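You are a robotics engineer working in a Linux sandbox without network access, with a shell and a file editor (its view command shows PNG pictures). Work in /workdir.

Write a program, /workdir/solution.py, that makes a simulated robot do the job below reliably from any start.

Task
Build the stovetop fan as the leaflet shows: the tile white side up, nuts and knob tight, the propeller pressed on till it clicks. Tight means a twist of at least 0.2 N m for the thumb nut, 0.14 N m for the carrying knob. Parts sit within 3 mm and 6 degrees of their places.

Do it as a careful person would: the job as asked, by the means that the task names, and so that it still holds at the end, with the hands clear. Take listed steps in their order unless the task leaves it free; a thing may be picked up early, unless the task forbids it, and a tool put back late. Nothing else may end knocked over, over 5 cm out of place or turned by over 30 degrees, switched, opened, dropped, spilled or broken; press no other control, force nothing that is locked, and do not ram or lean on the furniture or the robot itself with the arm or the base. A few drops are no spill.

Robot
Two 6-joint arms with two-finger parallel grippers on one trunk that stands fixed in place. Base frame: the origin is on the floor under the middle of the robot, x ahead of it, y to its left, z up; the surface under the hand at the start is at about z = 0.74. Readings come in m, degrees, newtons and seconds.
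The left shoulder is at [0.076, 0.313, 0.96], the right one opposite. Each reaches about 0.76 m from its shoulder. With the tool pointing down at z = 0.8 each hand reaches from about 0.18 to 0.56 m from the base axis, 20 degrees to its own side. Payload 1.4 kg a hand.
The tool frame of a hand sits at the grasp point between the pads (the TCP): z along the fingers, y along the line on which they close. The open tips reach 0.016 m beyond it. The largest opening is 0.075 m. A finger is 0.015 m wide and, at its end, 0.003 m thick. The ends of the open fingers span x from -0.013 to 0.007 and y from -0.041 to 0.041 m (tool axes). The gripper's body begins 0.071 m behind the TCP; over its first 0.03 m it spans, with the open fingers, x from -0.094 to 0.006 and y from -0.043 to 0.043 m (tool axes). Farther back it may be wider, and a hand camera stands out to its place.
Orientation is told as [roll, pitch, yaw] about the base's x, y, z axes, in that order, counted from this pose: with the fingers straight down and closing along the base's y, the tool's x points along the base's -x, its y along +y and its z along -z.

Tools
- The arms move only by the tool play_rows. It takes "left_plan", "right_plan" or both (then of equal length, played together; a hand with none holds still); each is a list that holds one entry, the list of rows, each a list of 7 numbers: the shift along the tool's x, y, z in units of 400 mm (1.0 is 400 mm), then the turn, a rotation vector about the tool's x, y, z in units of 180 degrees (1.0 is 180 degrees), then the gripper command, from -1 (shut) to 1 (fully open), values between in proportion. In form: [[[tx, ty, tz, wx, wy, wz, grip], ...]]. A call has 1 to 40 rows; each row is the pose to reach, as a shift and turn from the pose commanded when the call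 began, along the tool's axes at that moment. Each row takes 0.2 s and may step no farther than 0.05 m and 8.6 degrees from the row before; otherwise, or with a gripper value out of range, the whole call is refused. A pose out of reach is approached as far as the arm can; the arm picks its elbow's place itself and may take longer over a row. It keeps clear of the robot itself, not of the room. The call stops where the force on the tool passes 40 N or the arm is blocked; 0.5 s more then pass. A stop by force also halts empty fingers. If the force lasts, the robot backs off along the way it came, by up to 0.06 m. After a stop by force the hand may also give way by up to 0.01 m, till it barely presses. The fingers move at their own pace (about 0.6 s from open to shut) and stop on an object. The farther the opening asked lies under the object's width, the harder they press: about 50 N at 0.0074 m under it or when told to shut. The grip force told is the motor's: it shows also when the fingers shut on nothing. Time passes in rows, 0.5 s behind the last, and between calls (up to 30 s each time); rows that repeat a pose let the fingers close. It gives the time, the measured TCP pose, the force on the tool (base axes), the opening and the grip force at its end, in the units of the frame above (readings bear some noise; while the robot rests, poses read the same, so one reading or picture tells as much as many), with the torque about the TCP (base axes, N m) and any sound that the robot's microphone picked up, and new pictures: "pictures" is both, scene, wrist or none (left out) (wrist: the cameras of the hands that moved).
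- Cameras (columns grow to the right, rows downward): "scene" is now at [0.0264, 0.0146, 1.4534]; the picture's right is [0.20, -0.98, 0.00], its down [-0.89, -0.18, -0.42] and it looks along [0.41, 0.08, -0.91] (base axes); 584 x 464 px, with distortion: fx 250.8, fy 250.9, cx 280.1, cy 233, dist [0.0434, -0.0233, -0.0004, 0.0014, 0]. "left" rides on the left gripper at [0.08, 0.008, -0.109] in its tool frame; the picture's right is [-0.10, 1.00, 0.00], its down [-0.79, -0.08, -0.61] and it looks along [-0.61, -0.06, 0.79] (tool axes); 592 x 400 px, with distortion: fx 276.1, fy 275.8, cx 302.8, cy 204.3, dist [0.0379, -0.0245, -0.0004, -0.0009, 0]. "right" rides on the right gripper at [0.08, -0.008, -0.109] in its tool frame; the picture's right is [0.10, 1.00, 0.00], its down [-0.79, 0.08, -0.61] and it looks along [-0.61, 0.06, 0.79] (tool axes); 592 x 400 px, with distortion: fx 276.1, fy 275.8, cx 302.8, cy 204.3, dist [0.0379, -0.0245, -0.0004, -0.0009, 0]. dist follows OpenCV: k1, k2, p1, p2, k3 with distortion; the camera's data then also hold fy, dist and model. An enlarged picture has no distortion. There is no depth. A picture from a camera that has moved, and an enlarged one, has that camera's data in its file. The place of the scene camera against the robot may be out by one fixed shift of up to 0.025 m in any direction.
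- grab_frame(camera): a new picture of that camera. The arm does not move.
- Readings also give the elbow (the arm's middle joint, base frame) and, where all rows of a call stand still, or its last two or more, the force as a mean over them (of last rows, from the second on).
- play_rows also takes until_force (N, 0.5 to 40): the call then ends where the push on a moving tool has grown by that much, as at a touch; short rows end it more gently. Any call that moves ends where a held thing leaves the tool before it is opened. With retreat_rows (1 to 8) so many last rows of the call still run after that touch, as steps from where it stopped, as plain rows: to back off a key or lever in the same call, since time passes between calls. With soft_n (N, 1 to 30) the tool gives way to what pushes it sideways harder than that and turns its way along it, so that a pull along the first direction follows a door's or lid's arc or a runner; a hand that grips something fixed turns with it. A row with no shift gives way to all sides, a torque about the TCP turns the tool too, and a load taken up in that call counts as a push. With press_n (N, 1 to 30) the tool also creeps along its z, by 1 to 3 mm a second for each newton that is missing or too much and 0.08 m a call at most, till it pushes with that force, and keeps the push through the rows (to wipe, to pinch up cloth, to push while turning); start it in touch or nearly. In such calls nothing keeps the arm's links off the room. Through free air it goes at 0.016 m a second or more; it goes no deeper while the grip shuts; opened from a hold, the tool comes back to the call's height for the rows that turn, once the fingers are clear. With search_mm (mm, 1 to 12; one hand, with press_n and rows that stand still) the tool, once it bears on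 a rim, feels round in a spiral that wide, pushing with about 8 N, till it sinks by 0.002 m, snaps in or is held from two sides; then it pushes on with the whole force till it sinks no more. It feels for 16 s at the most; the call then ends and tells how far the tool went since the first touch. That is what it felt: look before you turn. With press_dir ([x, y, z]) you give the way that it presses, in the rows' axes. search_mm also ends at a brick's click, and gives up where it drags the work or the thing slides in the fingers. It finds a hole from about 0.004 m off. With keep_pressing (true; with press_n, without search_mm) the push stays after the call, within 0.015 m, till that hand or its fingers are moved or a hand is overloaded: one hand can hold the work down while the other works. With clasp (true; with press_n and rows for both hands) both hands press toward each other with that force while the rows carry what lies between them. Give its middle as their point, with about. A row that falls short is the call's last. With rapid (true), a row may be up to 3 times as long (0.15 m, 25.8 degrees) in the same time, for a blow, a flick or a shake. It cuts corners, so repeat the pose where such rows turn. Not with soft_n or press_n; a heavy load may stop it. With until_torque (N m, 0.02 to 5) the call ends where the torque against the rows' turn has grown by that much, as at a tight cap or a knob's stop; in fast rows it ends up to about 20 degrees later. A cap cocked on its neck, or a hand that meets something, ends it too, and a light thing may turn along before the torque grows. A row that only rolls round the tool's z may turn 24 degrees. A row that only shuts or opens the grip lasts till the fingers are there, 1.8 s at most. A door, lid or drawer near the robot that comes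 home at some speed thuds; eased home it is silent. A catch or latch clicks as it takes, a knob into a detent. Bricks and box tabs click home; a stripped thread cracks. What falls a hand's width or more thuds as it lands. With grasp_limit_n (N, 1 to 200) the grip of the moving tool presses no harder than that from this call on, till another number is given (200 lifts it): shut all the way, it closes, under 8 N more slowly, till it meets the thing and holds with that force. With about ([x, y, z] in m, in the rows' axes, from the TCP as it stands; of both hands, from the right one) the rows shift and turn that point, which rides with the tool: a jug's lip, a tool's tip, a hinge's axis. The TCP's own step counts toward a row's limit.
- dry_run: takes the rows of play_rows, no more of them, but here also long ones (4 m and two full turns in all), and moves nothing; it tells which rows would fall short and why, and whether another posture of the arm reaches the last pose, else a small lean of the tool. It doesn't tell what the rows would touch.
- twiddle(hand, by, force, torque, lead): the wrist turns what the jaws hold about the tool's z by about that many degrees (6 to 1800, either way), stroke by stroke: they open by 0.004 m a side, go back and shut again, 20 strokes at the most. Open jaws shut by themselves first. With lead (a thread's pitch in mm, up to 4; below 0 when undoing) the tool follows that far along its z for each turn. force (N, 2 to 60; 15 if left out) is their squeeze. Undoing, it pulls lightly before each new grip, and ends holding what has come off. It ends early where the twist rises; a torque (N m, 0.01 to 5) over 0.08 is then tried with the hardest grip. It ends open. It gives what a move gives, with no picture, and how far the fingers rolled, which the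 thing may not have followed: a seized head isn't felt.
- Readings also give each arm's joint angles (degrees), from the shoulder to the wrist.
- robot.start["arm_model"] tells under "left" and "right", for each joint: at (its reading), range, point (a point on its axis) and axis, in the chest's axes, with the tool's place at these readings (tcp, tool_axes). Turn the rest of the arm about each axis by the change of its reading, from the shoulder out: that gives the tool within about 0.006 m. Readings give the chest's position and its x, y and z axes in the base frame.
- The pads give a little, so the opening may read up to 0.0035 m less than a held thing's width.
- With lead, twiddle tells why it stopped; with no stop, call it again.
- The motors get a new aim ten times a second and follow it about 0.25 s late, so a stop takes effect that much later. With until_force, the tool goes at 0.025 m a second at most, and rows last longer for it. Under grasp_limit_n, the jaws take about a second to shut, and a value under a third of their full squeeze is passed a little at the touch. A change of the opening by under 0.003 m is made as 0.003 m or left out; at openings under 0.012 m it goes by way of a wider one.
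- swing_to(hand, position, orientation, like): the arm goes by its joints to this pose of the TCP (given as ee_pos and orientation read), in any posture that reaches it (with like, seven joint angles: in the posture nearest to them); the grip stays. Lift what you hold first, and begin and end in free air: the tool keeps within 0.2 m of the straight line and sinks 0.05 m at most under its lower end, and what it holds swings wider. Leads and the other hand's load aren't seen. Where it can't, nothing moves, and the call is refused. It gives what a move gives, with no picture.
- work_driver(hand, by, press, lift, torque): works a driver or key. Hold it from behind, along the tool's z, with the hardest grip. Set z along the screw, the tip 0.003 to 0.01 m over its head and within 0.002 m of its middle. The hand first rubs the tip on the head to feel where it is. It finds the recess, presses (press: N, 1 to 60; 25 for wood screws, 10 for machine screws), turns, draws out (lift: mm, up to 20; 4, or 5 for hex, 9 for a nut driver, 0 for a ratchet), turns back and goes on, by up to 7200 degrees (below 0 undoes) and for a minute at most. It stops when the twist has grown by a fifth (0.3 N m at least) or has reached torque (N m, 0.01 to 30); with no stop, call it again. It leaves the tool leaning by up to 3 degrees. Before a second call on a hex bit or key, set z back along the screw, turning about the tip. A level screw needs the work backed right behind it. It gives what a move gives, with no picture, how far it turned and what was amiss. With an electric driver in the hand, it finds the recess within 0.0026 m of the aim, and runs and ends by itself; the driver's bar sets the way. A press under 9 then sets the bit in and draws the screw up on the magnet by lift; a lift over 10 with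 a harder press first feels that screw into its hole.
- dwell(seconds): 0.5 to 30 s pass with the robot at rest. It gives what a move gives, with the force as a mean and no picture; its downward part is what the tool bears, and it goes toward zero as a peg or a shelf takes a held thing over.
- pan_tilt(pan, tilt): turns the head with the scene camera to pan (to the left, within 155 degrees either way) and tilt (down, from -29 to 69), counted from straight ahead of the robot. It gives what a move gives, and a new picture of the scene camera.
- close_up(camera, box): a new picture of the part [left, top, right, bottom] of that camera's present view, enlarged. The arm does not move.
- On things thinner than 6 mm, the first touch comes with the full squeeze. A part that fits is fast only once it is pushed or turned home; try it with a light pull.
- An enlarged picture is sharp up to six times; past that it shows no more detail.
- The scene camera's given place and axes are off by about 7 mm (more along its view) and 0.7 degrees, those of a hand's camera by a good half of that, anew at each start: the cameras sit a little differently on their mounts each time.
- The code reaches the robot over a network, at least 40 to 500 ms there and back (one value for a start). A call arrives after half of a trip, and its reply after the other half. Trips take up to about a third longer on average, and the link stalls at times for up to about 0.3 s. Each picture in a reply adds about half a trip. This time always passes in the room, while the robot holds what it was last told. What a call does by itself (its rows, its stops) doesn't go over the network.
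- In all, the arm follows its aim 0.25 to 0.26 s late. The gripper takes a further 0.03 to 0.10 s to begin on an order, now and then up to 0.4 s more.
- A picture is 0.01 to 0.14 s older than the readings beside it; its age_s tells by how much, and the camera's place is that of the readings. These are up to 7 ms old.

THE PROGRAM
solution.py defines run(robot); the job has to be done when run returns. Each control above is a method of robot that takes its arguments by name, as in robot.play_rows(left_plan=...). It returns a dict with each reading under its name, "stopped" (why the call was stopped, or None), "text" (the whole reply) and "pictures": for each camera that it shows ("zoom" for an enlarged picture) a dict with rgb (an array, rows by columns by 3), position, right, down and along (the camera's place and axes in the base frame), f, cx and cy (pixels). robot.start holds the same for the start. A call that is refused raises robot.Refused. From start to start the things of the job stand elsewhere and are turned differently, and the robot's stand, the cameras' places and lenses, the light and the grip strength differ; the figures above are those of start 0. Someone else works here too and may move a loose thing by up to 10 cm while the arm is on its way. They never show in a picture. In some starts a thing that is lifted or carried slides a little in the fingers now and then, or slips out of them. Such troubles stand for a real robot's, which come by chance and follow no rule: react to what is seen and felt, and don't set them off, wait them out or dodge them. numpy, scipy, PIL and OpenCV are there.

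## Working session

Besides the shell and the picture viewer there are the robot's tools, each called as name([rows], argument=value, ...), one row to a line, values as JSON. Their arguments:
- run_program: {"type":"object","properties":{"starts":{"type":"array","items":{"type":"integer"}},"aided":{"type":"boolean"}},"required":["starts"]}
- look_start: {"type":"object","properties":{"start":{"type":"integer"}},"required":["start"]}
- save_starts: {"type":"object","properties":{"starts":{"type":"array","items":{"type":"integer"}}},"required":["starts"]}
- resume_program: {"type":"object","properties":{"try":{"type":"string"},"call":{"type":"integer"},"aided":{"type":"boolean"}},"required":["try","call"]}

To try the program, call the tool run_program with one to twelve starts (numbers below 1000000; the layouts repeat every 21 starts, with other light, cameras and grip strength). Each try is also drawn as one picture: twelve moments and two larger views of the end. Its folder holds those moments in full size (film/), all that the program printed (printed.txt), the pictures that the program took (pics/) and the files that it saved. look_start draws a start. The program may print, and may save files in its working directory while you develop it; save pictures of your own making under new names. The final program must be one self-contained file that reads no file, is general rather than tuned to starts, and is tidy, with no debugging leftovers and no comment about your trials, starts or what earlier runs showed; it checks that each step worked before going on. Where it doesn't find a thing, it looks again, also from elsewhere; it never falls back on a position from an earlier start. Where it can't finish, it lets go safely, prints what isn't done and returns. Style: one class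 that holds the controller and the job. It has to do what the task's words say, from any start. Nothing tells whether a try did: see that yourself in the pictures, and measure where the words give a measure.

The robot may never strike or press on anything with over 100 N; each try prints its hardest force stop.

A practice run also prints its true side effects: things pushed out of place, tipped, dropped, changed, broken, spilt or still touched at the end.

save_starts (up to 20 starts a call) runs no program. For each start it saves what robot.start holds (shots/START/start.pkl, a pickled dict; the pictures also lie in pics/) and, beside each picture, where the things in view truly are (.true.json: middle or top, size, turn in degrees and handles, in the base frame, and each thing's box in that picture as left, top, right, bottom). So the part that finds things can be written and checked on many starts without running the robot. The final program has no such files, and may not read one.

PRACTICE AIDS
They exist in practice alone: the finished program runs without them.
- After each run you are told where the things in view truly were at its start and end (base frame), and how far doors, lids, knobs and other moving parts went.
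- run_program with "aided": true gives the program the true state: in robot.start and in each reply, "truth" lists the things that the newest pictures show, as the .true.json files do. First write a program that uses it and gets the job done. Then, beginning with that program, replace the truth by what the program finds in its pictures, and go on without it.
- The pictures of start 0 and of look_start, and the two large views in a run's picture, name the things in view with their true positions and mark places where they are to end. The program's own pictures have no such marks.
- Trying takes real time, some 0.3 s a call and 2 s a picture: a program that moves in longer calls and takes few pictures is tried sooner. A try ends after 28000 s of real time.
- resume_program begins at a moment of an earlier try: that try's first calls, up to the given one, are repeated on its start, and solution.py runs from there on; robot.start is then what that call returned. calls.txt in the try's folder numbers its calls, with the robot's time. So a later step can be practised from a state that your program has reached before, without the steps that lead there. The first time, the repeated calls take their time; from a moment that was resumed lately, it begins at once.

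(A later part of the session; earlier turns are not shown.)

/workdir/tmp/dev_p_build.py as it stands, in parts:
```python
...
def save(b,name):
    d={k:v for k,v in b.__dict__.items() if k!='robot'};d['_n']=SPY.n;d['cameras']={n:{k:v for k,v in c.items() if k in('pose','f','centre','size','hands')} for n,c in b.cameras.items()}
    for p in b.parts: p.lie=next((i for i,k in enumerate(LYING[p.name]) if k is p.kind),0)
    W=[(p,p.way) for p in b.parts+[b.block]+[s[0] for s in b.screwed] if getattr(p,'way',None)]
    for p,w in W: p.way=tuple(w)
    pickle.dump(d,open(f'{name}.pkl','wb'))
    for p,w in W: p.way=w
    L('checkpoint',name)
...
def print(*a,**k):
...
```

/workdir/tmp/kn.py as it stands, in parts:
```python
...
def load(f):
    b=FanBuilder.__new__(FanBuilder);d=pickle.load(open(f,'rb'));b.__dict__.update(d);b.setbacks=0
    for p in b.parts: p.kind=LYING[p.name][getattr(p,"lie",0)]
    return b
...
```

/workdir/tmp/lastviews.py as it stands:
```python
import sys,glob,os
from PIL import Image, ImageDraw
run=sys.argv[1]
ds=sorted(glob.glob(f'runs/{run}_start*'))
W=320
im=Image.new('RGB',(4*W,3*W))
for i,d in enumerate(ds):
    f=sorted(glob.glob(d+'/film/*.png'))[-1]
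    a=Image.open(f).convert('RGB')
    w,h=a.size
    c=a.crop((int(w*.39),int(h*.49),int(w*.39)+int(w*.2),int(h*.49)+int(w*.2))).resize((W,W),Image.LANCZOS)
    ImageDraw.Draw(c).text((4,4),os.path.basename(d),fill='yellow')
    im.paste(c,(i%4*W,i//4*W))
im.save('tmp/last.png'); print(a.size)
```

run_program(starts=[121,122,123,124,125,126,127,128,129,130], aided=false)

```text
start 121: the program ran to its end; ended at 2339 s after 1414 calls; force stops 0; side effects: none; picture: runs/082_start121/film.png
truly, at the start (base frame, m): fan foot middle [0.412, 0.127, 0.791], turned -35.0 degrees; round thermometer middle [0.457, 0.362, 0.747], turned 119.0 degrees; thermo tile middle [0.762, 0.378, 0.745], turned -59.0 degrees; finned block middle [0.62, 0.158, 0.79], turned 179.0 degrees; fan motor middle [0.401, -0.014, 0.755], turned -62.0 degrees; insulating spacer middle [0.664, 0.273, 0.745], turned -164.0 degrees; insulating spacer middle [0.533, 0.353, 0.745], turned -90.0 degrees; thumb nut middle [0.458, -0.09, 0.747], turned 153.0 degrees; thumb nut middle [0.531, -0.249, 0.747], turned 81.0 degrees; carrying knob middle [0.5, 0.499, 0.754], turned -60.0 degrees; propeller middle [0.728, -0.301, 0.755], turned -96.0 degrees
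truly, at the end (base frame, m): fan foot middle [0.329, 0.002, 0.791], turned -45.0 degrees; round thermometer middle [0.3, -0.027, 0.755], turned 105.0 degrees; thermo tile middle [0.341, 0.016, 0.819], turned -135.0 degrees; finned block middle [0.339, 0.014, 0.874], turned -45.0 degrees; fan motor middle [0.308, -0.018, 0.878], turned -45.0 degrees; insulating spacer middle [0.299, 0.059, 0.819], turned 159.0 degrees; insulating spacer middle [0.385, -0.027, 0.819], turned -155.0 degrees; thumb nut middle [0.299, 0.058, 0.838], turned 100.0 degrees; thumb nut middle [0.384, -0.027, 0.838], turned 175.0 degrees; carrying knob middle [0.342, 0.016, 0.931], turned -135.0 degrees; propeller middle [0.291, -0.035, 0.877], turned -40.0 degrees
the fan is built

start 122: the program ran to its end; ended at 2651 s after 1666 calls; force stops 0; side effects: none; picture: runs/082_start122/film.png
truly, at the start (base frame, m): fan foot middle [0.609, -0.14, 0.791], turned -100.0 degrees; round thermometer middle [0.416, 0.021, 0.747], turned 6.0 degrees; thermo tile middle [0.361, -0.102, 0.745], turned 52.0 degrees; finned block middle [0.632, 0.171, 0.79], turned 132.0 degrees; fan motor middle [0.476, -0.207, 0.755], turned -119.0 degrees; insulating spacer middle [0.489, 0.199, 0.745], turned 163.0 degrees; insulating spacer middle [0.655, 0.06, 0.745], turned -10.0 degrees; thumb nut middle [0.555, -0.021, 0.747], turned 4.0 degrees; thumb nut middle [0.389, -0.285, 0.747], turned -6.0 degrees; carrying knob middle [0.476, -0.015, 0.754], turned 62.0 degrees; propeller middle [0.538, -0.365, 0.755], turned -42.0 degrees
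truly, at the end (base frame, m): fan foot middle [0.318, 0.002, 0.791], turned -46.0 degrees; round thermometer middle [0.29, -0.025, 0.755], turned -57.0 degrees; thermo tile middle [0.332, 0.014, 0.819], turned -46.0 degrees; finned block middle [0.329, 0.013, 0.874], turned -46.0 degrees; fan motor middle [0.298, -0.019, 0.878], turned -46.0 degrees; insulating spacer middle [0.373, -0.028, 0.819], turned 0.0 degrees; thumb nut middle [0.29, 0.058, 0.838], turned -52.0 degrees; thumb nut middle [0.373, -0.028, 0.838], turned 80.0 degrees; carrying knob middle [0.332, 0.015, 0.93], turned 22.0 degrees; propeller middle [0.281, -0.035, 0.877], turned 133.0 degrees
the fan is built

start 123: the program ran to its end; ended at 3085 s after 1497 calls; force stops 0; side effects: none; picture: runs/082_start123/film.png
truly, at the start (base frame, m): fan foot middle [0.627, -0.033, 0.791], turned 7.0 degrees; round thermometer middle [0.591, 0.318, 0.747], turned 136.0 degrees; thermo tile middle [0.444, 0.234, 0.745], turned -140.0 degrees; finned block middle [0.571, 0.161, 0.79], turned -67.0 degrees; fan motor middle [0.468, -0.042, 0.755], turned -52.0 degrees; insulating spacer middle [0.691, 0.261, 0.745], turned -103.0 degrees; insulating spacer middle [0.705, 0.17, 0.745], turned -102.0 degrees; thumb nut middle [0.506, 0.028, 0.747], turned 130.0 degrees; thumb nut middle [0.385, -0.018, 0.747], turned -160.0 degrees; carrying knob middle [0.351, 0.306, 0.754], turned -156.0 degrees; propeller middle [0.533, -0.254, 0.755], turned -57.0 degrees
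truly, at the end (base frame, m): fan foot middle [0.343, 0.003, 0.791], turned -47.0 degrees; round thermometer middle [0.314, -0.025, 0.755], turned 161.0 degrees; thermo tile middle [0.356, 0.016, 0.819], turned 134.0 degrees; finned block middle [0.354, 0.013, 0.874], turned -46.0 degrees; fan motor middle [0.322, -0.018, 0.878], turned -46.0 degrees; insulating spacer middle [0.315, 0.059, 0.819], turned -141.0 degrees; thumb nut middle [0.397, -0.028, 0.838], turned 170.0 degrees; thumb nut middle [0.315, 0.059, 0.838], turned 126.0 degrees; carrying knob middle [0.357, 0.015, 0.93], turned 97.0 degrees; propeller middle [0.305, -0.035, 0.877], turned 137.0 degrees
setback: the left arm was stopped: stopped in row 8 (left hand): the arm was blocked; the commanded pose is now the measured one
setback: the left arm was stopped: stopped in row 7 (left hand): the arm was blocked; the commanded pose is now the measured one
the fan is built

start 124: the program ran to its end; ended at 2674 s after 1521 calls; force stops 0; side effects: none; picture: runs/082_start124/film.png
truly, at the start (base frame, m): fan foot middle [0.58, 0.016, 0.791], turned 8.0 degrees; round thermometer middle [0.372, 0.14, 0.747], turned -157.0 degrees; thermo tile middle [0.396, -0.072, 0.745], turned -126.0 degrees; finned block middle [0.588, 0.357, 0.79], turned -58.0 degrees; fan motor middle [0.523, -0.184, 0.755], turned -105.0 degrees; insulating spacer middle [0.396, 0.308, 0.745], turned -179.0 degrees; insulating spacer middle [0.546, 0.229, 0.745], turned -171.0 degrees; thumb nut middle [0.43, 0.045, 0.747], turned -178.0 degrees; thumb nut middle [0.418, -0.165, 0.747], turned 159.0 degrees; carrying knob middle [0.515, 0.145, 0.754], turned -3.0 degrees; propeller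 middle [0.484, -0.338, 0.755], turned -99.0 degrees
truly, at the end (base frame, m): fan foot middle [0.341, -0.006, 0.791], turned -47.0 degrees; round thermometer middle [0.313, -0.033, 0.755], turned -120.0 degrees; thermo tile middle [0.355, 0.006, 0.819], turned -137.0 degrees; finned block middle [0.353, 0.004, 0.874], turned -47.0 degrees; fan motor middle [0.321, -0.027, 0.878], turned -47.0 degrees; insulating spacer middle [0.314, 0.05, 0.819], turned 138.0 degrees; thumb nut middle [0.396, -0.037, 0.838], turned -83.0 degrees; thumb nut middle [0.314, 0.051, 0.838], turned 101.0 degrees; carrying knob middle [0.355, 0.006, 0.93], turned -80.0 degrees; propeller middle [0.303, -0.043, 0.877], turned -44.0 degrees
the fan is built

start 125: the program ran to its end; ended at 2605 s after 1618 calls; force stops 0; side effects: none; picture: runs/082_start125/film.png
truly, at the start (base frame, m): fan foot middle [0.566, 0.007, 0.791], turned -158.0 degrees; round thermometer middle [0.385, -0.064, 0.747], turned 10.0 degrees; thermo tile middle [0.329, 0.027, 0.745], turned 147.0 degrees; finned block middle [0.64, 0.249, 0.79], turned 134.0 degrees; fan motor middle [0.475, -0.16, 0.755], turned -65.0 degrees; insulating spacer middle [0.375, 0.193, 0.745], turned -164.0 degrees; insulating spacer middle [0.524, 0.341, 0.745], turned -89.0 degrees; thumb nut middle [0.693, -0.06, 0.747], turned 108.0 degrees; thumb nut middle [0.46, -0.264, 0.747], turned 73.0 degrees; carrying knob middle [0.39, 0.131, 0.754], turned -87.0 degrees; propeller middle [0.658, -0.275, 0.755], turned -113.0 degrees
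truly, at the end (base frame, m): fan foot middle [0.347, 0.015, 0.791], turned -43.0 degrees; round thermometer middle [0.321, -0.014, 0.755], turned -47.0 degrees; thermo tile middle [0.359, 0.028, 0.819], turned 137.0 degrees; finned block middle [0.357, 0.026, 0.874], turned -42.0 degrees; fan motor middle [0.327, -0.007, 0.878], turned -42.0 degrees; insulating spacer middle [0.403, -0.012, 0.819], turned -88.0 degrees; insulating spacer middle [0.315, 0.069, 0.819], turned -100.0 degrees; thumb nut middle [0.404, -0.012, 0.838], turned 177.0 degrees; thumb nut middle [0.315, 0.069, 0.838], turned 18.0 degrees; carrying knob middle [0.36, 0.028, 0.93], turned -116.0 degrees; propeller middle [0.311, -0.025, 0.877], turned -30.0 degrees
setback: the right arm was stopped: stopped in row 6 (right hand): the held thing left the tool; the commanded pose is now the measured one
setback: the nut is not where it was
setback: the fan does not show
setback: the fan does not show
setback: the fan does not show
setback: the fan does not show
setback: the fan does not show
setback: the fan does not show
setback: the fan does not show
setback: the fan does not show
not done: the propeller and the last checks

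start 126: the program ran to its end; ended at 2969 s after 1519 calls; force stops 0; side effects: none; picture: runs/082_start126/film.png
truly, at the start (base frame, m): fan foot middle [0.605, 0.02, 0.791], turned -178.0 degrees; round thermometer middle [0.696, 0.173, 0.747], turned -50.0 degrees; thermo tile middle [0.322, 0.418, 0.745], turned -35.0 degrees; finned block middle [0.577, 0.395, 0.79], turned 45.0 degrees; fan motor middle [0.361, 0.083, 0.755], turned -63.0 degrees; insulating spacer middle [0.545, 0.228, 0.745], turned -2.0 degrees; insulating spacer middle [0.414, 0.299, 0.745], turned -24.0 degrees; thumb nut middle [0.404, -0.087, 0.747], turned 116.0 degrees; thumb nut middle [0.371, -0.225, 0.747], turned -102.0 degrees; propeller middle [0.512, -0.232, 0.755], turned -3.0 degrees
truly, at the end (base frame, m): fan foot middle [0.338, -0.006, 0.791], turned -46.0 degrees; round thermometer middle [0.31, -0.034, 0.755], turned -93.0 degrees; thermo tile middle [0.351, 0.007, 0.819], turned -136.0 degrees; finned block middle [0.35, 0.004, 0.874], turned -46.0 degrees; fan motor middle [0.318, -0.027, 0.878], turned -46.0 degrees; insulating spacer middle [0.394, -0.036, 0.819], turned -31.0 degrees; insulating spacer middle [0.31, 0.051, 0.819], turned -69.0 degrees; thumb nut middle [0.31, 0.05, 0.838], turned 58.0 degrees; thumb nut middle [0.393, -0.036, 0.838], turned -28.0 degrees; carrying knob middle [0.353, 0.007, 0.93], turned 149.0 degrees; propeller middle [0.301, -0.043, 0.877], turned -47.0 degrees
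setback: the propeller is not where it was
the fan is built

start 127: the program ran to its end; ended at 2455 s after 1425 calls; force stops 0; side effects: none; picture: runs/082_start127/film.png
truly, at the start (base frame, m): fan foot middle [0.314, -0.025, 0.791], turned -60.0 degrees; round thermometer middle [0.57, -0.135, 0.747], turned -151.0 degrees; thermo tile middle [0.479, 0.093, 0.745], turned -38.0 degrees; finned block middle [0.587, 0.217, 0.79], turned -105.0 degrees; fan motor middle [0.453, -0.207, 0.755], turned -101.0 degrees; insulating spacer middle [0.545, 0.029, 0.745], turned 3.0 degrees; insulating spacer middle [0.477, 0.157, 0.745], turned 69.0 degrees; thumb nut middle [0.508, -0.279, 0.747], turned -176.0 degrees; thumb nut middle [0.381, -0.318, 0.747], turned 40.0 degrees; carrying knob middle [0.672, -0.027, 0.754], turned -23.0 degrees; propeller middle [0.539, -0.455, 0.755], turned 47.0 degrees
truly, at the end (base frame, m): fan foot middle [0.345, 0.009, 0.791], turned -44.0 degrees; round thermometer middle [0.317, -0.019, 0.755], turned -52.0 degrees; thermo tile middle [0.357, 0.022, 0.819], turned -134.0 degrees; finned block middle [0.356, 0.019, 0.874], turned -44.0 degrees; fan motor middle [0.324, -0.013, 0.878], turned -44.0 degrees; insulating spacer middle [0.315, 0.064, 0.819], turned -22.0 degrees; insulating spacer middle [0.4, -0.019, 0.819], turned 135.0 degrees; thumb nut middle [0.315, 0.064, 0.838], turned 145.0 degrees; thumb nut middle [0.4, -0.02, 0.838], turned 136.0 degrees; carrying knob middle [0.358, 0.021, 0.93], turned -28.0 degrees; propeller middle [0.308, -0.03, 0.877], turned 143.0 degrees
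setback: the thermometer is not where it was
the fan is built

start 128: the program ran to its end; ended at 2708 s after 1361 calls; force stops 0; side effects: none; picture: runs/082_start128/film.png
truly, at the start (base frame, m): fan foot middle [0.356, -0.014, 0.791], turned 142.0 degrees; round thermometer middle [0.756, 0.263, 0.747], turned 29.0 degrees; thermo tile middle [0.461, 0.175, 0.745], turned -151.0 degrees; finned block middle [0.615, 0.036, 0.79], turned -1.0 degrees; fan motor middle [0.551, -0.128, 0.755], turned -112.0 degrees; insulating spacer middle [0.395, 0.201, 0.745], turned 48.0 degrees; insulating spacer middle [0.622, 0.267, 0.745], turned 167.0 degrees; thumb nut middle [0.389, -0.324, 0.747], turned -48.0 degrees; thumb nut middle [0.409, -0.166, 0.747], turned -136.0 degrees; carrying knob middle [0.342, 0.163, 0.754], turned -82.0 degrees; propeller middle [0.576, -0.281, 0.755], turned -107.0 degrees
truly, at the end (base frame, m): fan foot middle [0.339, 0.003, 0.791], turned -45.0 degrees; round thermometer middle [0.311, -0.025, 0.755], turned 73.0 degrees; thermo tile middle [0.351, 0.016, 0.819], turned 135.0 degrees; finned block middle [0.35, 0.013, 0.874], turned -45.0 degrees; fan motor middle [0.318, -0.018, 0.878], turned -45.0 degrees; insulating spacer middle [0.394, -0.026, 0.819], turned -79.0 degrees; insulating spacer middle [0.308, 0.059, 0.819], turned 132.0 degrees; thumb nut middle [0.394, -0.026, 0.838], turned 47.0 degrees; thumb nut middle [0.309, 0.059, 0.838], turned 175.0 degrees; carrying knob middle [0.352, 0.016, 0.93], turned 176.0 degrees; propeller middle [0.301, -0.035, 0.877], turned 141.0 degrees
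the fan is built

start 129: the program ran to its end; ended at 3058 s after 1508 calls; force stops 0; side effects: none; picture: runs/082_start129/film.png
truly, at the start (base frame, m): fan foot middle [0.617, -0.009, 0.791], turned 105.0 degrees; round thermometer middle [0.507, 0.334, 0.747], turned -176.0 degrees; thermo tile middle [0.439, -0.01, 0.745], turned -153.0 degrees; finned block middle [0.513, 0.18, 0.79], turned -85.0 degrees; fan motor middle [0.487, -0.082, 0.755], turned -97.0 degrees; insulating spacer middle [0.458, 0.406, 0.745], turned 68.0 degrees; insulating spacer middle [0.658, 0.314, 0.745], turned 132.0 degrees; thumb nut middle [0.361, -0.029, 0.747], turned 6.0 degrees; thumb nut middle [0.44, -0.381, 0.747], turned -153.0 degrees; carrying knob middle [0.597, 0.168, 0.754], turned -151.0 degrees; propeller middle [0.57, -0.27, 0.755], turned 83.0 degrees
truly, at the end (base frame, m): fan foot middle [0.33, 0.006, 0.791], turned -45.0 degrees; round thermometer middle [0.302, -0.022, 0.755], turned 61.0 degrees; thermo tile middle [0.343, 0.019, 0.819], turned 45.0 degrees; finned block middle [0.341, 0.016, 0.874], turned -44.0 degrees; fan motor middle [0.31, -0.016, 0.878], turned -44.0 degrees; insulating spacer middle [0.386, -0.023, 0.819], turned -79.0 degrees; insulating spacer middle [0.3, 0.061, 0.819], turned 83.0 degrees; thumb nut middle [0.3, 0.061, 0.838], turned -63.0 degrees; thumb nut middle [0.386, -0.023, 0.838], turned -50.0 degrees; carrying knob middle [0.343, 0.019, 0.93], turned -179.0 degrees; propeller middle [0.293, -0.033, 0.877], turned -40.0 degrees
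the fan is built

start 130: the program ran to its end; ended at 2582 s after 1364 calls; force stops 0; side effects: none; picture: runs/082_start130/film.png
truly, at the start (base frame, m): fan foot middle [0.456, 0.001, 0.791], turned -179.0 degrees; round thermometer middle [0.489, 0.153, 0.747], turned 2.0 degrees; thermo tile middle [0.633, 0.342, 0.745], turned 94.0 degrees; finned block middle [0.636, 0.094, 0.79], turned 56.0 degrees; fan motor middle [0.601, -0.06, 0.755], turned -95.0 degrees; insulating spacer middle [0.514, 0.382, 0.745], turned -63.0 degrees; insulating spacer middle [0.435, 0.259, 0.745], turned -33.0 degrees; thumb nut middle [0.283, -0.239, 0.747], turned 164.0 degrees; thumb nut middle [0.376, -0.226, 0.747], turned -164.0 degrees; carrying knob middle [0.54, 0.217, 0.754], turned -149.0 degrees; propeller middle [0.547, -0.236, 0.755], turned -109.0 degrees
truly, at the end (base frame, m): fan foot middle [0.332, 0.008, 0.791], turned -45.0 degrees; round thermometer middle [0.304, -0.02, 0.755], turned -18.0 degrees; thermo tile middle [0.345, 0.021, 0.819], turned 135.0 degrees; finned block middle [0.344, 0.018, 0.874], turned -45.0 degrees; fan motor middle [0.312, -0.013, 0.878], turned -45.0 degrees; insulating spacer middle [0.302, 0.063, 0.819], turned -49.0 degrees; insulating spacer middle [0.388, -0.022, 0.819], turned -156.0 degrees; thumb nut middle [0.388, -0.021, 0.838], turned 168.0 degrees; thumb nut middle [0.303, 0.063, 0.838], turned 149.0 degrees; carrying knob middle [0.346, 0.02, 0.93], turned -177.0 degrees; propeller middle [0.295, -0.03, 0.877], turned 139.0 degrees
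setback: the thermometer is not where it was
the fan is built
```

```bash
cd /workdir; python3 tmp/lastviews.py 082; cat tmp/around.py; tail -90 runs/082_start125/calls.txt | awk '{printf "%s:%s ", $1,$4}'; echo; ls runs/082_start125/pics | tail -40; ls runs/082_start125/pics | wc -l
```

```text
(640, 400)
import sys,glob,re
from PIL import Image, ImageDraw
def pics(d):
    fs=glob.glob(d+'/pics/*.png'); return sorted(fs,key=lambda f:int(f.split('/')[-1].split('_')[0]))
rows=[]
for spec in sys.argv[2:]:
    d,a,b=spec.split(':'); fs=[f for f in pics('runs/'+d) if int(a)<=int(f.split('/')[-1].split('_')[0])<=int(b)]
    rows.append((d,[fs[int(i*(len(fs)-1)/5)] for i in range(6)]))
im=Image.new('RGB',(6*230,len(rows)*180))
for j,(d,fs) in enumerate(rows):
    for i,f in enumerate(fs):
        a=Image.open(f).convert('RGB');a.thumbnail((230,180));ImageDraw.Draw(a).text((2,2),d[-3:]+' '+f.split('/')[-1][:-4],fill='yellow');im.paste(a,(i*230,j*180))
im.save(sys.argv[1])
1529:close_up 1530:close_up 1531:close_up 1532:close_up 1533:close_up 1534:close_up 1535:close_up 1536:close_up 1537:close_up 1538:play_rows 1539:close_up 1540:close_up 1541:play_rows 1542:play_rows 1543:play_rows 1544:close_up 1545:close_up 1546:close_up 1547:close_up 1548:close_up 1549:close_up 1550:close_up 1551:close_up 1552:close_up 1553:play_rows 1554:close_up 1555:close_up 1556:play_rows 1557:play_rows 1558:play_rows 1559:close_up 1560:close_up 1561:close_up 1562:close_up 1563:close_up 1564:close_up 1565:close_up 1566:close_up 1567:close_up 1568:play_rows 1569:close_up 1570:close_up 1571:play_rows 1572:play_rows 1573:play_rows 1574:close_up 1575:close_up 1576:close_up 1577:close_up 1578:close_up 1579:close_up 1580:close_up 1581:close_up 1582:close_up 1583:play_rows 1584:close_up 1585:close_up 1586:play_rows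 1587:play_rows 1588:play_rows 1589:close_up 1590:close_up 1591:close_up 1592:close_up 1593:close_up 1594:close_up 1595:close_up 1596:close_up 1597:close_up 1598:play_rows 1599:close_up 1600:close_up 1601:play_rows 1602:play_rows 1603:play_rows 1604:close_up 1605:close_up 1606:close_up 1607:close_up 1608:close_up 1609:close_up 1610:close_up 1611:close_up 1612:close_up 1613:play_rows 1614:close_up 1615:close_up 1616:play_rows 1617:play_rows 1618:play_rows 
940_zoom.json
940_zoom.png
941_zoom.json
941_zoom.png
943_zoom.json
943_zoom.png
944_zoom.json
944_zoom.png
946_zoom.json
946_zoom.png
947_zoom.json
947_zoom.png
960_zoom.json
960_zoom.png
961_zoom.json
961_zoom.png
963_zoom.json
963_zoom.png
964_zoom.json
964_zoom.png
966_zoom.json
966_zoom.png
967_zoom.json
967_zoom.png
980_zoom.json
980_zoom.png
981_zoom.json
981_zoom.png
983_zoom.json
983_zoom.png
984_zoom.json
984_zoom.png
986_zoom.json
986_zoom.png
987_zoom.json
987_zoom.png
989_zoom.json
989_zoom.png
990_zoom.json
990_zoom.png
1594
```

View /workdir/tmp/last.png

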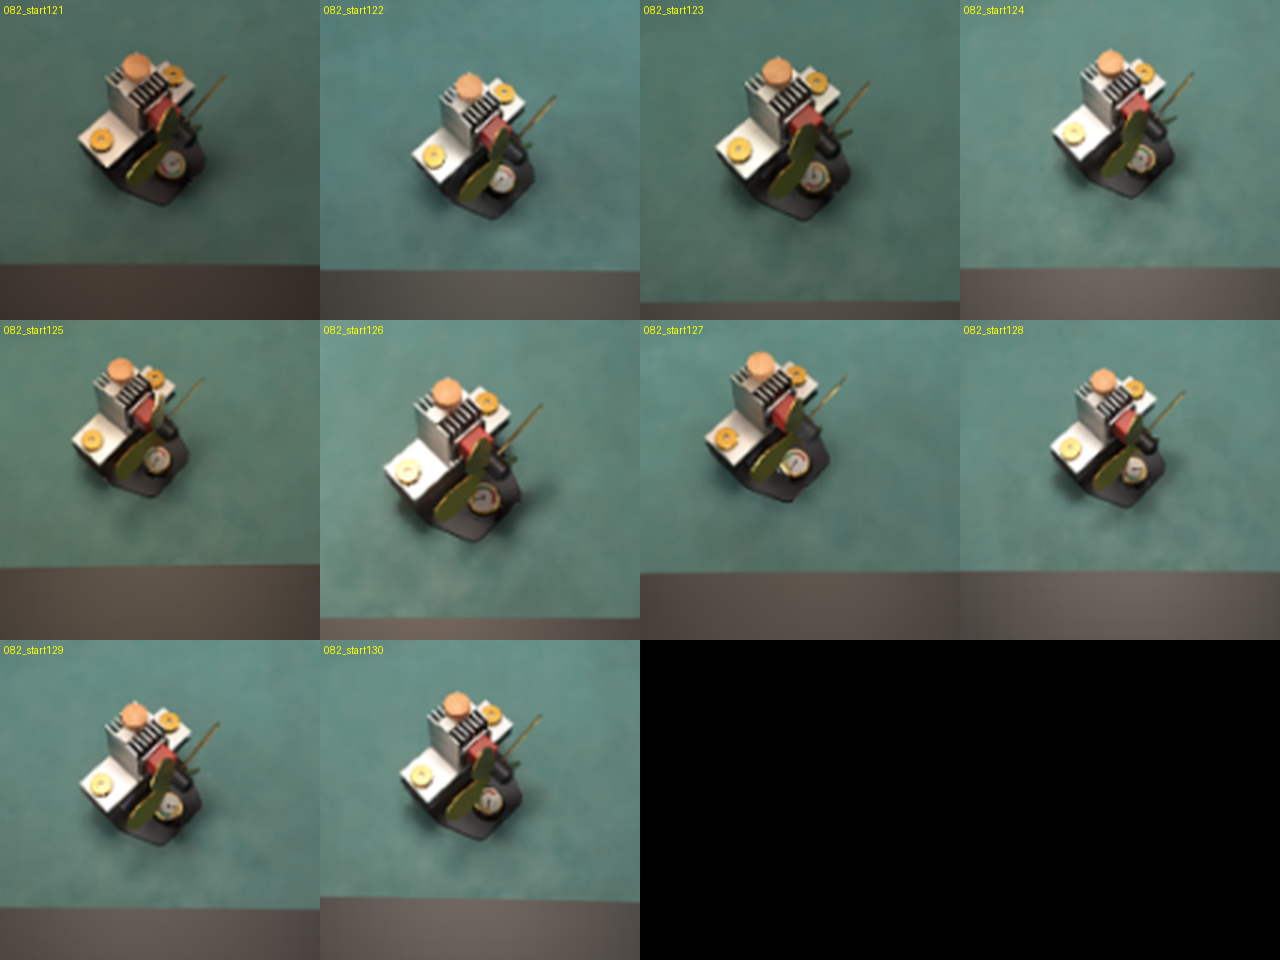

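View /workdir/runs/082_start125/film.png

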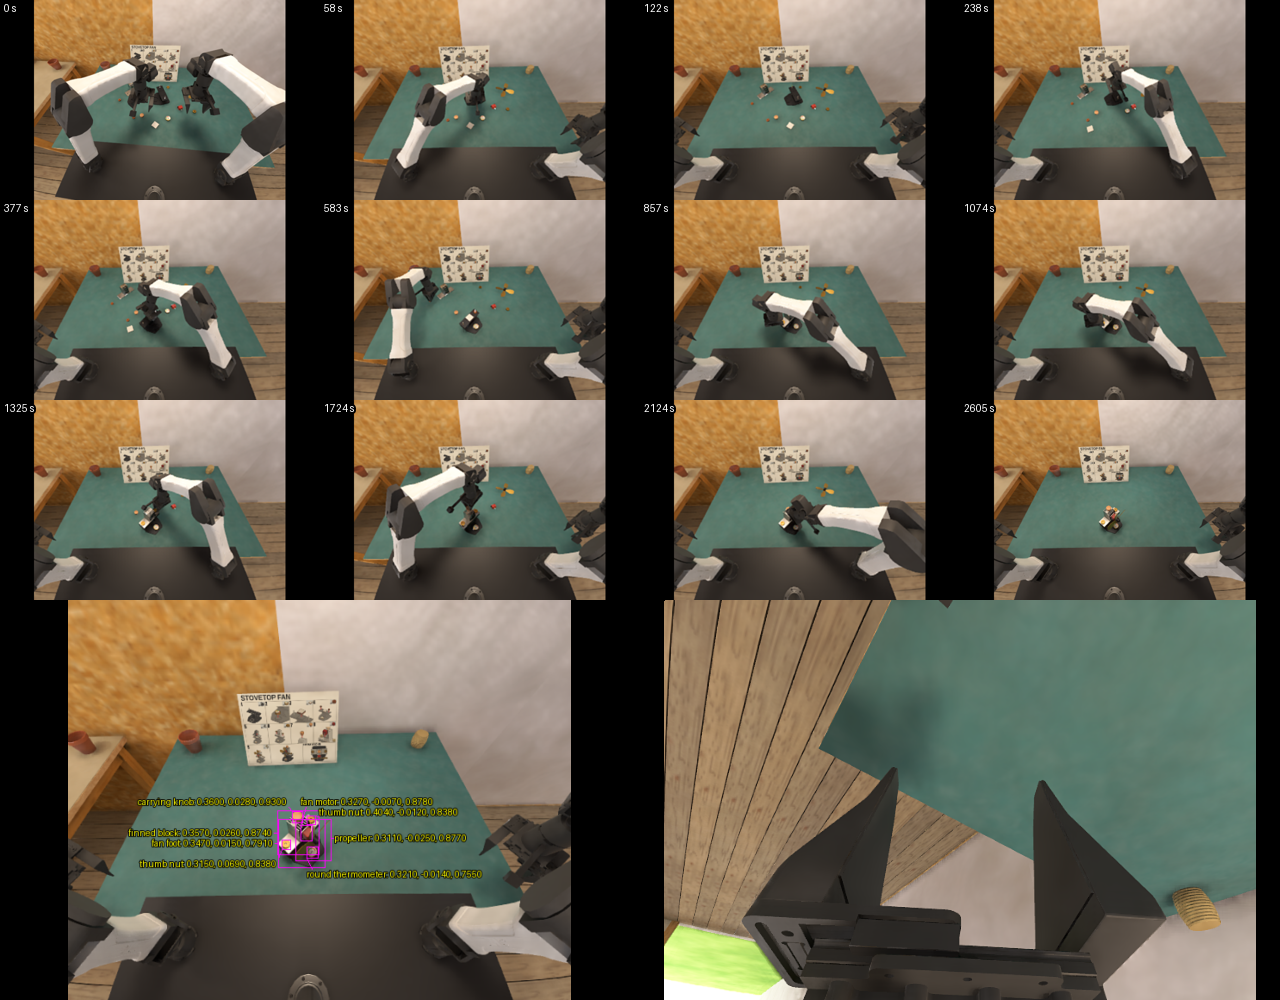

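```bash
cd /workdir; cat src/o_a_screwing.py src/l_looking.py
```

```text
    # ------------------------------------------------------------ nuts and knob

    def sweep(self, arm, part, seat):
        """The tool's poses on the fan along the longest stroke in which it has room to turn the part on."""
        best = []
        for tilt in (0, 10):
            ways = [Way(arm.side, azimuth % 360, tilt) for azimuth in range(720, 0, -SWEEP_STEP)]
            efforts = dict(self.efforts(part, self.foot.pose @ seat, set(ways), 3, part.kind.width + 8))
            for easy, run in itertools.groupby(ways, lambda way: efforts.get(way, 99) - tilt < 30):
                run = list(run)
                if easy:
                    best = max(best, run[max(0, len(run) // 2 - 12):][:25], key=len)
        return [seat @ grasp(part.kind, way) for way in best]

    def twist(self, arm):
        """The torque with which the tool turns something on, the wrist's own friction included."""
        return -arm.torque @ self.tool(arm)[:3, 2]

    def straddle(self, arm, part, tool):
        """Centres the open fingers on a part of the fan; the tool's pose is given on the fan."""
        for allowed in (1.8, 1.8, 1.8, 1.8, 6):
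            self.look_at_fan(arm, apply(tool, part.kind.pad))
            goal = self.foot.pose @ tool
            if np.linalg.norm(apply(goal, part.kind.pad) - apply(self.tool(arm), part.kind.pad)) < allowed:
                return
            self.nudge(arm, goal, part.kind.pad, np.diag([1, 1, 1, .5, .5, .2]), False)
        raise Setback(f"the fingers do not get round the {part.name}")

    def run_down(self, arm, part, sweep, strokes):
        """Turns the part with so many strokes of a light grip, or till it begins to resist."""
        wide, light = part.kind.width + 8, part.width - 2
        path = [self.joints(arm, self.foot.pose @ tool) for tool in sweep]
        for _ in range(strokes):
            back = self.lead(arm, path[::-1], 1)
            forth = self.lead(arm, path[1:], 1, path[0], back[-1])
            part.height -= descent(sweep)
            self.insist(arm, [arm.aim, *back, back[-1], back[-1], *forth],
                        [wide] * (len(back) + 2) + [light] * (len(forth) + 1))
            if self.twist(arm) > RESISTING:
                part.height = 0
                break
        self.let_go(arm, wide)

    def tighten(self, arm, part, sweep, torque):
        """One stroke in small steps, with a hard grip that also presses the fan to the table. It ends
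        at the torque, or where the fingers or the fan slip."""
        self.follow(arm, [self.joints(arm, self.foot.pose @ tool) for tool in sweep[::-1]], 1, False)
        self.straddle(arm, part, sweep[0])
        self.grip(arm, 0)
        if abs(arm.width - part.kind.width) > 4:
            raise Setback(f"the fingers do not hold the {part.name}")
        tool, last, twists, turned, strained = self.tool(arm), arm.q, [0, 0], 0, 0
        axis = shift(*apply(tool, part.kind.pad))
        self.bear(arm, -PRESS * Z, part.kind.pad)
        self.insist(arm, self.lead(arm, [last] * 3, 1))
        while turned < SWEEP_STEP * (len(sweep) - 1) and strained < 22:
            if np.mean(twists[-2:]) > torque or twists[-1] > torque + .06:
                break
            step = np.clip(25 * (torque - max(twists[-1], part.twist)), 1.5, 9)
            turned, strained = turned + step, (strained + step) * (max(twists[-2:]) > RESISTING)
            q = self.joints(arm, axis @ turn(Z, -turned) @ inv(axis) @ tool)
            self.bear(arm, -PRESS * Z, part.kind.pad)
            self.insist(arm, self.lead(arm, [q], 1, last, arm.aim))
            last = q
            twists.append(self.twist(arm))
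        part.twist = max(np.convolve(twists, [.5, .5]).max(), max(twists) - .06)
        self.let_go(arm, part.kind.width + 8)

    def screw_down(self, part, seat, torque):
        """Runs a part that sits on its stud down the thread, and tightens it. Gives the arm that did it."""
        fan = self.foot
        arm, sweep = max(((arm, self.sweep(arm, part, seat @ shift(z=2.5))) for arm in self.arms.values()),
                         key=lambda choice: len(choice[1]))
        if len(sweep) < 5:
            raise Setback(f"there is no room to turn the {part.name}")
        self.park(self.other(arm))
        self.grip(arm, part.kind.width + 16)
        half = sweep[len(sweep) // 2:]
        self.travel(arm, fan.pose @ shift(z=22) @ half[0])
        self.look_at_fan(arm, seat[:3, 3], 15)
        self.slide(arm, fan.pose @ half[0], free=False)
        self.straddle(arm, part, half[0])
        self.grip(arm, part.kind.width + 8)
        self.follow(arm, [self.joints(arm, fan.pose @ tool) for tool in half[1:]], 1, False)
        while part.height - .35 > descent(sweep):
            self.look_at_fan(arm, seat[:3, 3])
            self.run_down(arm, part, sweep, int(min(part.height - .35, 2) / descent(sweep)))
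        for _ in range(int(3 / descent(sweep))):
            if part.twist < torque - .05:
                self.look_at_fan(arm, seat[:3, 3])
                self.tighten(arm, part, sweep, torque)
        tight, part.twist, part.height = part.twist >= torque - .05, min(part.twist, torque - .1), 0
        self.slide(arm, shift(z=25) @ self.tool(arm))
        if not tight:
            raise Setback(f"the {part.name} does not get tight")
        return arm
    # ------------------------------------------------------------ looking

    def camera(self, name):
        """That camera's whole view as it is now, without a new picture."""
        if name == "scene":
            return dict(self.cameras[name], pose=self.cameras[name]["pose"] @ self.head_error)
        return dict(self.cameras[name], pose=self.tool(self.arms[name]) @ self.arms[name].mount)

    def zoom(self, name, points, margin):
        """An enlarged picture of these points and of a margin round them."""
        view = self.camera(name)
        pixels, depth = project(view, points)
        size, spare = view["size"], (margin * view["f"] / depth)[:, None]
        low, high = np.clip((pixels - spare).min(0), 0, size), np.clip((pixels + spare).max(0), 0, size)
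        half = size * np.clip(np.max((high - low) / size), 1 / 6, .98) / 2
        middle = np.clip((low + high) / 2, half, size - half)
        reply = self.call("close_up", camera=name, box=[int(v) for v in (*(middle - half), *(middle + half))])
        picture = make_picture(reply["pictures"]["zoom"])
        if name in self.arms:    # the camera's given pose tells the joint angles with less noise than the readings
            arm = self.arms[name]
            arm.looks += 1
            arm.told_mount = blend(arm.told_mount, inv(arm.read) @ picture["pose"], 1 / min(arm.looks, 12))
            arm.q = inverse(name, picture["pose"] @ inv(arm.told_mount))
        pose = self.camera(name)["pose"]
        hands = [moved(gripper_shape(arm.width), inv(pose) @ self.tool(arm)) for arm in self.arms.values()]
        return dict(picture, pose=pose, hands=[planes for hand in hands for planes in hand["solids"][:-1]])

    def blockers(self, without=()):
        """The solids, other than the hands, that may hide something."""
        solids = TRUNK["solids"][:1]
        for part in self.parts:
            if part.pose is not None and not any(part is other for other in without):
                pose = part.pose if part.hand is None else self.tool(part.hand) @ part.in_hand
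                solids += [planes @ inv(pose) for planes in part.shape["solids"]]
        return solids

    def find_mount(self, arm):
        """Finds where the hand's camera truly sits from the outline of the fingers."""
        for azimuth in (0, -30, 30):
            self.travel(arm, shift(200, 300 * SIDES[arm.side], 950) @ pointing(azimuth, 10))
            self.grip(arm, 50)
            outline, tool = finger_outline(arm.width), self.tool(arm)
            picture = dict(self.zoom(arm.side, apply(tool, outline["point"]), 10), hands=[])
            guesses = [tool @ shift(*arm.mount[:3, 2] * depth) for depth in range(-18, 19, 6)]
            pose, quality = search_pose(outline, guesses, [picture], leeway([8, 8, 8, .15, .15, .15]), reach=12)
            if quality > .6:
                arm.mount = inv(pose) @ picture["pose"]
                return
        raise Setback(f"the {arm.side} camera does not show the fingers")

    def viewpoint(self, arm, point, swing, tilt, nearest):
        """A free pose from which the hand's camera looks at the point, or None."""
        room, azimuth = self.room(arm), heading(point - shoulder(arm.side)) + swing
        for distance, more in itertools.product(np.arange(nearest, 420, 30), (0, 10, 20, 30)):
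            pose = shift(*point) @ pointing(azimuth, tilt + more) @ shift(*-apply(arm.mount, [0, 0, distance]))
            q = self.joints(arm, pose)
            if joint_margin(q) > 2 and q[2] > BENT and room(q) > 30:
                return pose
        return None

    def visit(self, arm, viewpoint):
        """Goes to a viewpoint and takes the fingers out of the picture."""
        self.travel(arm, viewpoint)
        if arm.opening < OPEN:
            self.grip(arm, OPEN)

    def survey(self):
        """Parks the arms and finds the parts and the leaflet with the scene camera."""
        for arm in self.arms.values():
            self.park(arm)
        corners = [[[x + dx, y + dy, TABLE] for dx in (0, 340) for dy in (0, 320)]
                   for x in (200, 540) for y in range(-640, 640, 320)]
        chart = table_map([self.zoom("scene", np.array(points), 8) for points in corners])
        ground = cv2.fillConvexPoly(np.zeros(chart.shape[:2], np.uint8), largest_patch(chart[..., 0] < .1), 1)
        paper = ground * ((chart[..., 0] > .12) & (chart[..., 2] > .2))
        paper[:20] = cv2.morphologyEx(paper[:20], cv2.MORPH_CLOSE, np.ones((1, 91)))    # joins the leaflet's panels
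        sheet = largest_patch(paper)
        self.clutter = []
        if cv2.contourArea(sheet) > 100 ** 2:
            cv2.fillConvexPoly(ground, sheet, 0)
            self.clutter = leaflet_solids(MAP_CORNER - sheet[:, ::-1])
        self.ground = cv2.erode(ground, np.ones((9, 9)))
        before = [(part.name, part.kind, part.pose) for part in self.parts if part.pose is not None]
        self.fallen |= {part.name for part in self.parts if part.pose is None and self.places}
        for part in self.parts:
            part.pose = part.pose if part.fitted else None
        for part in sorted(self.parts, key=lambda part: part.name in self.fallen):
            if not part.fitted or part is self.foot and not any(self.sight(part, "scene", reach) for reach in (8, 80)):
                self.spot(part, "scene", chart)
        for name, kind, pose in before:    # what does not show now may be hidden where it last was
            unseen = [part for part in self.parts if part.name == name and part.pose is None]
            seen = [part for part in self.parts if part.name == name and part.pose is not None]
            if unseen and all(np.abs(part.pose - pose)[:2, 3].max() > 15 for part in seen):
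                self.lay(unseen[0], kind, pose)

    def lay(self, part, kind, pose):
        """Notes how and where a part lies."""
        part.shape = part.shape if kind is part.kind else kind.shape
        part.kind, part.pose = kind, pose

    def search(self, part):
        """Looks for a part with the hands' cameras, over one stretch of the table after another."""
        self.fallen.add(part.name)
        for arm in self.arms.values():
            self.park(self.other(arm))
            for x, y in ((420, 60), (620, 130), (620, 380), (380, 330)):
                point = np.array([x, y * SIDES[arm.side], TABLE])
                tool = self.viewpoint(arm, point, 0, 10, 330)
                if tool is not None:
                    self.visit(arm, tool)
                    self.spot(part, arm.side, table_map([self.zoom(arm.side, point[None], 400)]))
                    if part.pose is not None:
                        return
        raise Setback(f"the {part.name} is not to be seen")

    def spot(self, part, name, chart):
        """Tries the likeliest patches of that camera's map for the part, and notes its pose, or None."""
        eye, taken = self.camera(name)["pose"][:3, 3], np.zeros_like(self.ground)
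        for other in self.parts:
            if other is not part and other.pose is not None:
                cv2.fillConvexPoly(taken, cv2.convexHull(map_pixels(apply(other.pose, other.shape["point"]), eye)), 1)
        allowed = (self.ground > cv2.dilate(taken, np.ones((7, 7)))) & IN_REACH
        kinds = LYING[part.name] if part.name in self.fallen else [KINDS[part.name]]
        best = (.42 if name == "scene" else .55, kinds[0], None)
        for kind in kinds[:2]:
            for point in colour_spots(chart, allowed, kind.colour, kind.spread, kind.size, 4):
                if best[0] < .66:
                    best = max(best, *self.recognise(part, kinds, name, point), key=lambda fit: fit[0])
        self.lay(part, *best[1:])

    def recognise(self, part, kinds, name, toward):
        """Looks toward a point for the part. For each kind that it may lie as, gives the share of edges
        found, that kind and the pose."""
        picture, fits = self.zoom(name, toward[None], part.kind.size + 20), []
        eye = picture["pose"][:3, 3]
        for kind in kinds:
            point = eye + (toward - eye) * (TABLE + kind.middle[2] - eye[2]) / (toward[2] - eye[2])
            guesses = [shift(*point) @ turn(Z, yaw) @ shift(*-kind.middle)
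                       for yaw in np.arange(0, max(kind.period, 1), 8 if kind.size > 50 else 12)]
            pose, quality = search_pose(part.shape if part is self.foot else kind.shape, guesses, [picture],
                                        leeway([50, 50, self.head_doubt, .5, .5, 10]), self.blockers([part]),
                                        reach=8 + kind.size / 4, tries=8, level=TABLE)
            if kind.white is not None and kind.white != is_white(picture, apply(pose, Z * kind.top)):
                quality -= .15
            fits.append((quality, kind, pose))
        return fits

    def sight(self, part, name, reach, stiffness=None):
        """Looks at a standing part and notes its pose. Gives the picture if the part showed in it."""
        picture = self.zoom(name, apply(part.pose, part.shape["point"]), reach + 3)
        stiffness = leeway([30, 30, 2.5, .7, .7, 10 if part.kind.period else .01]) if stiffness is None else stiffness
        yaws = np.linspace(-1, 1, 2 * int(reach / 8) + 1) * reach / 3 if part.kind.period and reach >= 8 else [0]
        guesses = [part.pose @ turn(Z, yaw) for yaw in yaws]
        pose, quality = search_pose(part.shape, guesses, [picture], stiffness, self.blockers([part]), reach, 5,
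                                    part.pose[2, 3])
        if quality < SEEN:
            return None
        part.pose = pose
        return picture

    def approach(self, part, arm, reach):
        """Looks at the part that the hand is about to take; if it is not there, it counts as lost."""
        picture = self.sight(part, arm.side, reach)
        if picture is None:
            part.pose = None
            raise Setback(f"the {part.name} is not where it was")
        return picture

    def walk_round(self, part):
        """Takes a hand's camera to one close view of the part after another; yields the arm each time."""
        arms = sorted(self.arms.values(), key=lambda arm: np.linalg.norm(part.pose[:3, 3] - shoulder(arm.side)))
        for arm, swing in itertools.product(arms, (0, -40, 40)):
            tool = self.viewpoint(arm, apply(part.pose, part.kind.middle), swing, 10, 200)
            if tool is not None:
                self.park(self.other(arm))
                self.visit(arm, tool)
                yield arm

    def examine(self, part):
        """Finds out from close by how a part lies that may have fallen."""
        point, views = apply(part.pose, part.kind.middle), []
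        for arm in self.walk_round(part):
            fits = self.recognise(part, LYING[part.name], arm.side, point)
            if max(fit[0] for fit in fits) > SEEN:
                views.append(fits)
                totals = np.sum([[fit[0] for fit in view] for view in views], 0)
                self.lay(part, *max((view[np.argmax(totals)] for view in views), key=lambda fit: fit[0])[1:])
                if np.ptp(np.sort(totals)[-2:]) > .14:
                    break
        if not views:
            part.pose = None
            raise Setback(f"the {part.name} is not where it seemed to be")

    def find_front(self, block):
        """Only its pocket tells the block's front from its back: looks for that till it is sure."""
        evidence = 0
        for arm in self.walk_round(block):
            picture, blockers = self.approach(block, arm, 22), self.blockers([block])
            for sign, yaw in ((1, 0), (-1, 180)):
                evidence += sign * pocket_evidence(block.shape, block.pose @ turn(Z, yaw), picture, blockers)
            if abs(evidence) > 8:
                break
        block.pose = block.pose @ turn(Z, 180 * (evidence < 0))

    def catch_sight(self, arm, doubt):
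        """The foot's pose as seen from the hand's camera, or None. Each reading of the wrist may be off
        by the doubt, in degrees."""
        foot = self.foot
        picture = self.zoom(arm.side, apply(foot.pose, foot.shape["point"]), 10 + 4 * doubt)
        known = ([picture], leeway([50, 50, 50, 5, 5, 10]), self.blockers([foot]))
        guesses = [self.tool(arm) @ inv(self.tool(arm, arm.q + [0, 0, 0, *errors])) @ foot.pose
                   for errors in itertools.product(np.linspace(-doubt, doubt, 5 if doubt > 5 else 3), repeat=3)]
        pose = search_pose(foot.shape, guesses, *known, 20, 8)[0]
        pose, quality = search_pose(foot.shape, [pose @ turn(Z, yaw) for yaw in (-3, 0, 3)], *known, 8, 5)
        return inv(picture["pose"]) @ pose if quality > SEEN + .08 else None

    def calibrate(self):
        """Looks at the foot with all cameras, and works out by how much the joint readings and the
        scene camera's given pose are off."""
        foot, place = self.foot, len(self.places)
        if self.sight(foot, "scene", 15, leeway([50, 50, 50, 1, 1, 10])):
            seen = inv(self.camera("scene")["pose"]) @ foot.pose
            self.views.append((place, None, self.cameras["scene"]["pose"], seen))
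        self.places.append(foot.pose)
        self.adjust()
        for arm in self.arms.values():
            before = count = sum(view[1] is arm for view in self.views)
            for swing, tilt in ((0, 0), (-40, 0), (40, 0), (0, 25), (-30, 20), (30, 20)):
                pose = self.viewpoint(arm, apply(foot.pose, foot.kind.middle), swing, tilt, 240)
                if pose is None or count >= max(4, before + 2):
                    continue
                self.visit(arm, pose)
                seen = self.catch_sight(arm, 2.5 if count else 10)
                if seen is not None:
                    self.views.append((place, arm, arm.q, seen))
                    self.adjust()
                    count += 1
            self.park(arm)
            if count < 2:
                raise Setback(f"the {arm.side} camera does not show the foot")

    def adjust(self):
        """Fits the joints' offsets, the scene camera's error and the foot's places to all views."""
        def unpack(values):
            self.arms["left"].offsets, self.arms["right"].offsets = values[:6], values[6:12]
            self.head_error = from_twist(values[12:18])
            return [standing(*place) for place in values[18:].reshape(-1, 3)]

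        def misfit(values):
            places, misses = unpack(values), [values[:18] / DOUBTS]
            for place, arm, reading, seen in self.views:
                camera = reading @ self.head_error if arm is None else self.tool(arm, reading) @ arm.mount
                spread = [1.5, 1.5, 4, 1, 1, .4] if arm is None else [1, 1, 1, .35, .35, .3]
                misses.append(to_twist(inv(places[place]) @ camera @ seen) / spread)
            return np.concatenate(misses)

        guess = np.r_[np.zeros(18), np.ravel([[*pose[:2, 3], heading(pose[:3, 0])] for pose in self.places])]
        self.places = unpack(least_squares(misfit, guess, loss="soft_l1", f_scale=2).x)
        self.foot.pose, self.head_doubt = self.places[-1], 4
```

```bash
cd /workdir; sed -n '1340,1530p' runs/082_start125/calls.txt | awk '{printf "%s:%s:%s ", $1,int($2),substr($4,1,1)}'; echo; python3 - <<'P'
import glob,json
from PIL import Image, ImageDraw
fs=sorted(glob.glob('runs/082_start125/pics/*.png'),key=lambda f:int(f.split('/')[-1].split('_')[0]))
fs=[f for f in fs if 1400<=int(f.split('/')[-1].split('_')[0])<=1545]
keep=[]
for f in fs:
    j=json.load(open(f[:-4]+'.json'))
    if j['position'][2]<1.3: keep.append(f)
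print(len(keep)); keep=keep[-30:]
im=Image.new('RGB',(6*240,5*165))
for i,f in enumerate(keep):
    a=Image.open(f).convert('RGB');a.thumbnail((240,165));ImageDraw.Draw(a).text((2,2),f.split('/')[-1][:-4],fill='yellow');im.paste(a,(i%6*240,i//6*165))
im.save('tmp/a.png')
P
```

```text
1340:2246:c 1341:2247:c 1342:2250:c 1343:2250:c 1344:2251:c 1345:2251:c 1346:2251:c 1347:2254:p 1348:2254:c 1349:2254:c 1350:2254:c 1351:2255:c 1352:2255:c 1353:2257:p 1354:2257:c 1355:2257:c 1356:2258:c 1357:2258:c 1358:2258:c 1359:2260:p 1360:2260:c 1361:2261:c 1362:2261:c 1363:2261:c 1364:2261:c 1365:2263:p 1366:2263:c 1367:2264:c 1368:2264:c 1369:2264:c 1370:2264:c 1371:2267:p 1372:2267:c 1373:2267:c 1374:2267:c 1375:2268:c 1376:2268:c 1377:2270:p 1378:2270:c 1379:2270:c 1380:2270:c 1381:2271:c 1382:2271:c 1383:2273:p 1384:2273:c 1385:2274:c 1386:2274:c 1387:2274:c 1388:2274:c 1389:2276:p 1390:2285:p 1391:2286:p 1392:2286:c 1393:2286:c 1394:2291:p 1395:2291:c 1396:2292:c 1397:2293:p 1398:2293:c 1399:2293:c 1400:2295:p 1401:2298:p 1402:2300:p 1403:2303:p 1404:2305:p 1405:2308:p 1406:2311:p 1407:2313:p 1408:2316:p 1409:2318:p 1410:2319:p 1411:2320:p 1412:2321:p 1413:2322:p 1414:2323:p 1415:2324:p 1416:2326:p 1417:2329:p 1418:2336:p 1419:2336:c 1420:2336:c 1421:2345:p 1422:2346:p 1423:2346:c 1424:2346:c 1425:2350:p 1426:2356:p 1427:2356:c 1428:2356:c 1429:2361:p 1430:2361:c 1431:2361:c 1432:2363:p 1433:2363:c 1434:2363:c 1435:2365:p 1436:2371:p 1437:2372:p 1438:2373:p 1439:2376:p 1440:2376:c 1441:2376:c 1442:2379:p 1443:2386:p 1444:2386:c 1445:2386:c 1446:2390:p 1447:2390:c 1448:2390:c 1449:2391:p 1450:2392:c 1451:2392:c 1452:2393:p 1453:2395:p 1454:2395:c 1455:2395:c 1456:2398:p 1457:2398:c 1458:2398:c 1459:2400:p 1460:2400:c 1461:2400:c 1462:2402:p 1463:2402:c 1464:2402:c 1465:2404:p 1466:2405:p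 1467:2406:p 1468:2407:p 1469:2408:p 1470:2409:p 1471:2411:p 1472:2412:p 1473:2421:p 1474:2424:p 1475:2424:c 1476:2424:c 1477:2428:p 1478:2428:c 1479:2428:c 1480:2429:p 1481:2431:p 1482:2431:c 1483:2432:c 1484:2435:p 1485:2435:c 1486:2435:c 1487:2437:p 1488:2437:c 1489:2437:c 1490:2439:p 1491:2439:c 1492:2439:c 1493:2441:p 1494:2441:c 1495:2441:c 1496:2443:p 1497:2443:c 1498:2443:c 1499:2444:p 1500:2446:p 1501:2446:p 1502:2447:p 1503:2448:p 1504:2449:p 1505:2450:p 1506:2452:p 1507:2459:p 1508:2460:p 1509:2460:c 1510:2460:c 1511:2464:p 1512:2464:p 1513:2470:p 1514:2470:c 1515:2470:c 1516:2471:c 1517:2471:c 1518:2471:c 1519:2471:c 1520:2471:c 1521:2471:c 1522:2472:c 1523:2479:p 1524:2479:c 1525:2479:c 1526:2483:p 1527:2483:p 1528:2489:p 1529:2489:c 1530:2490:c 
61
```

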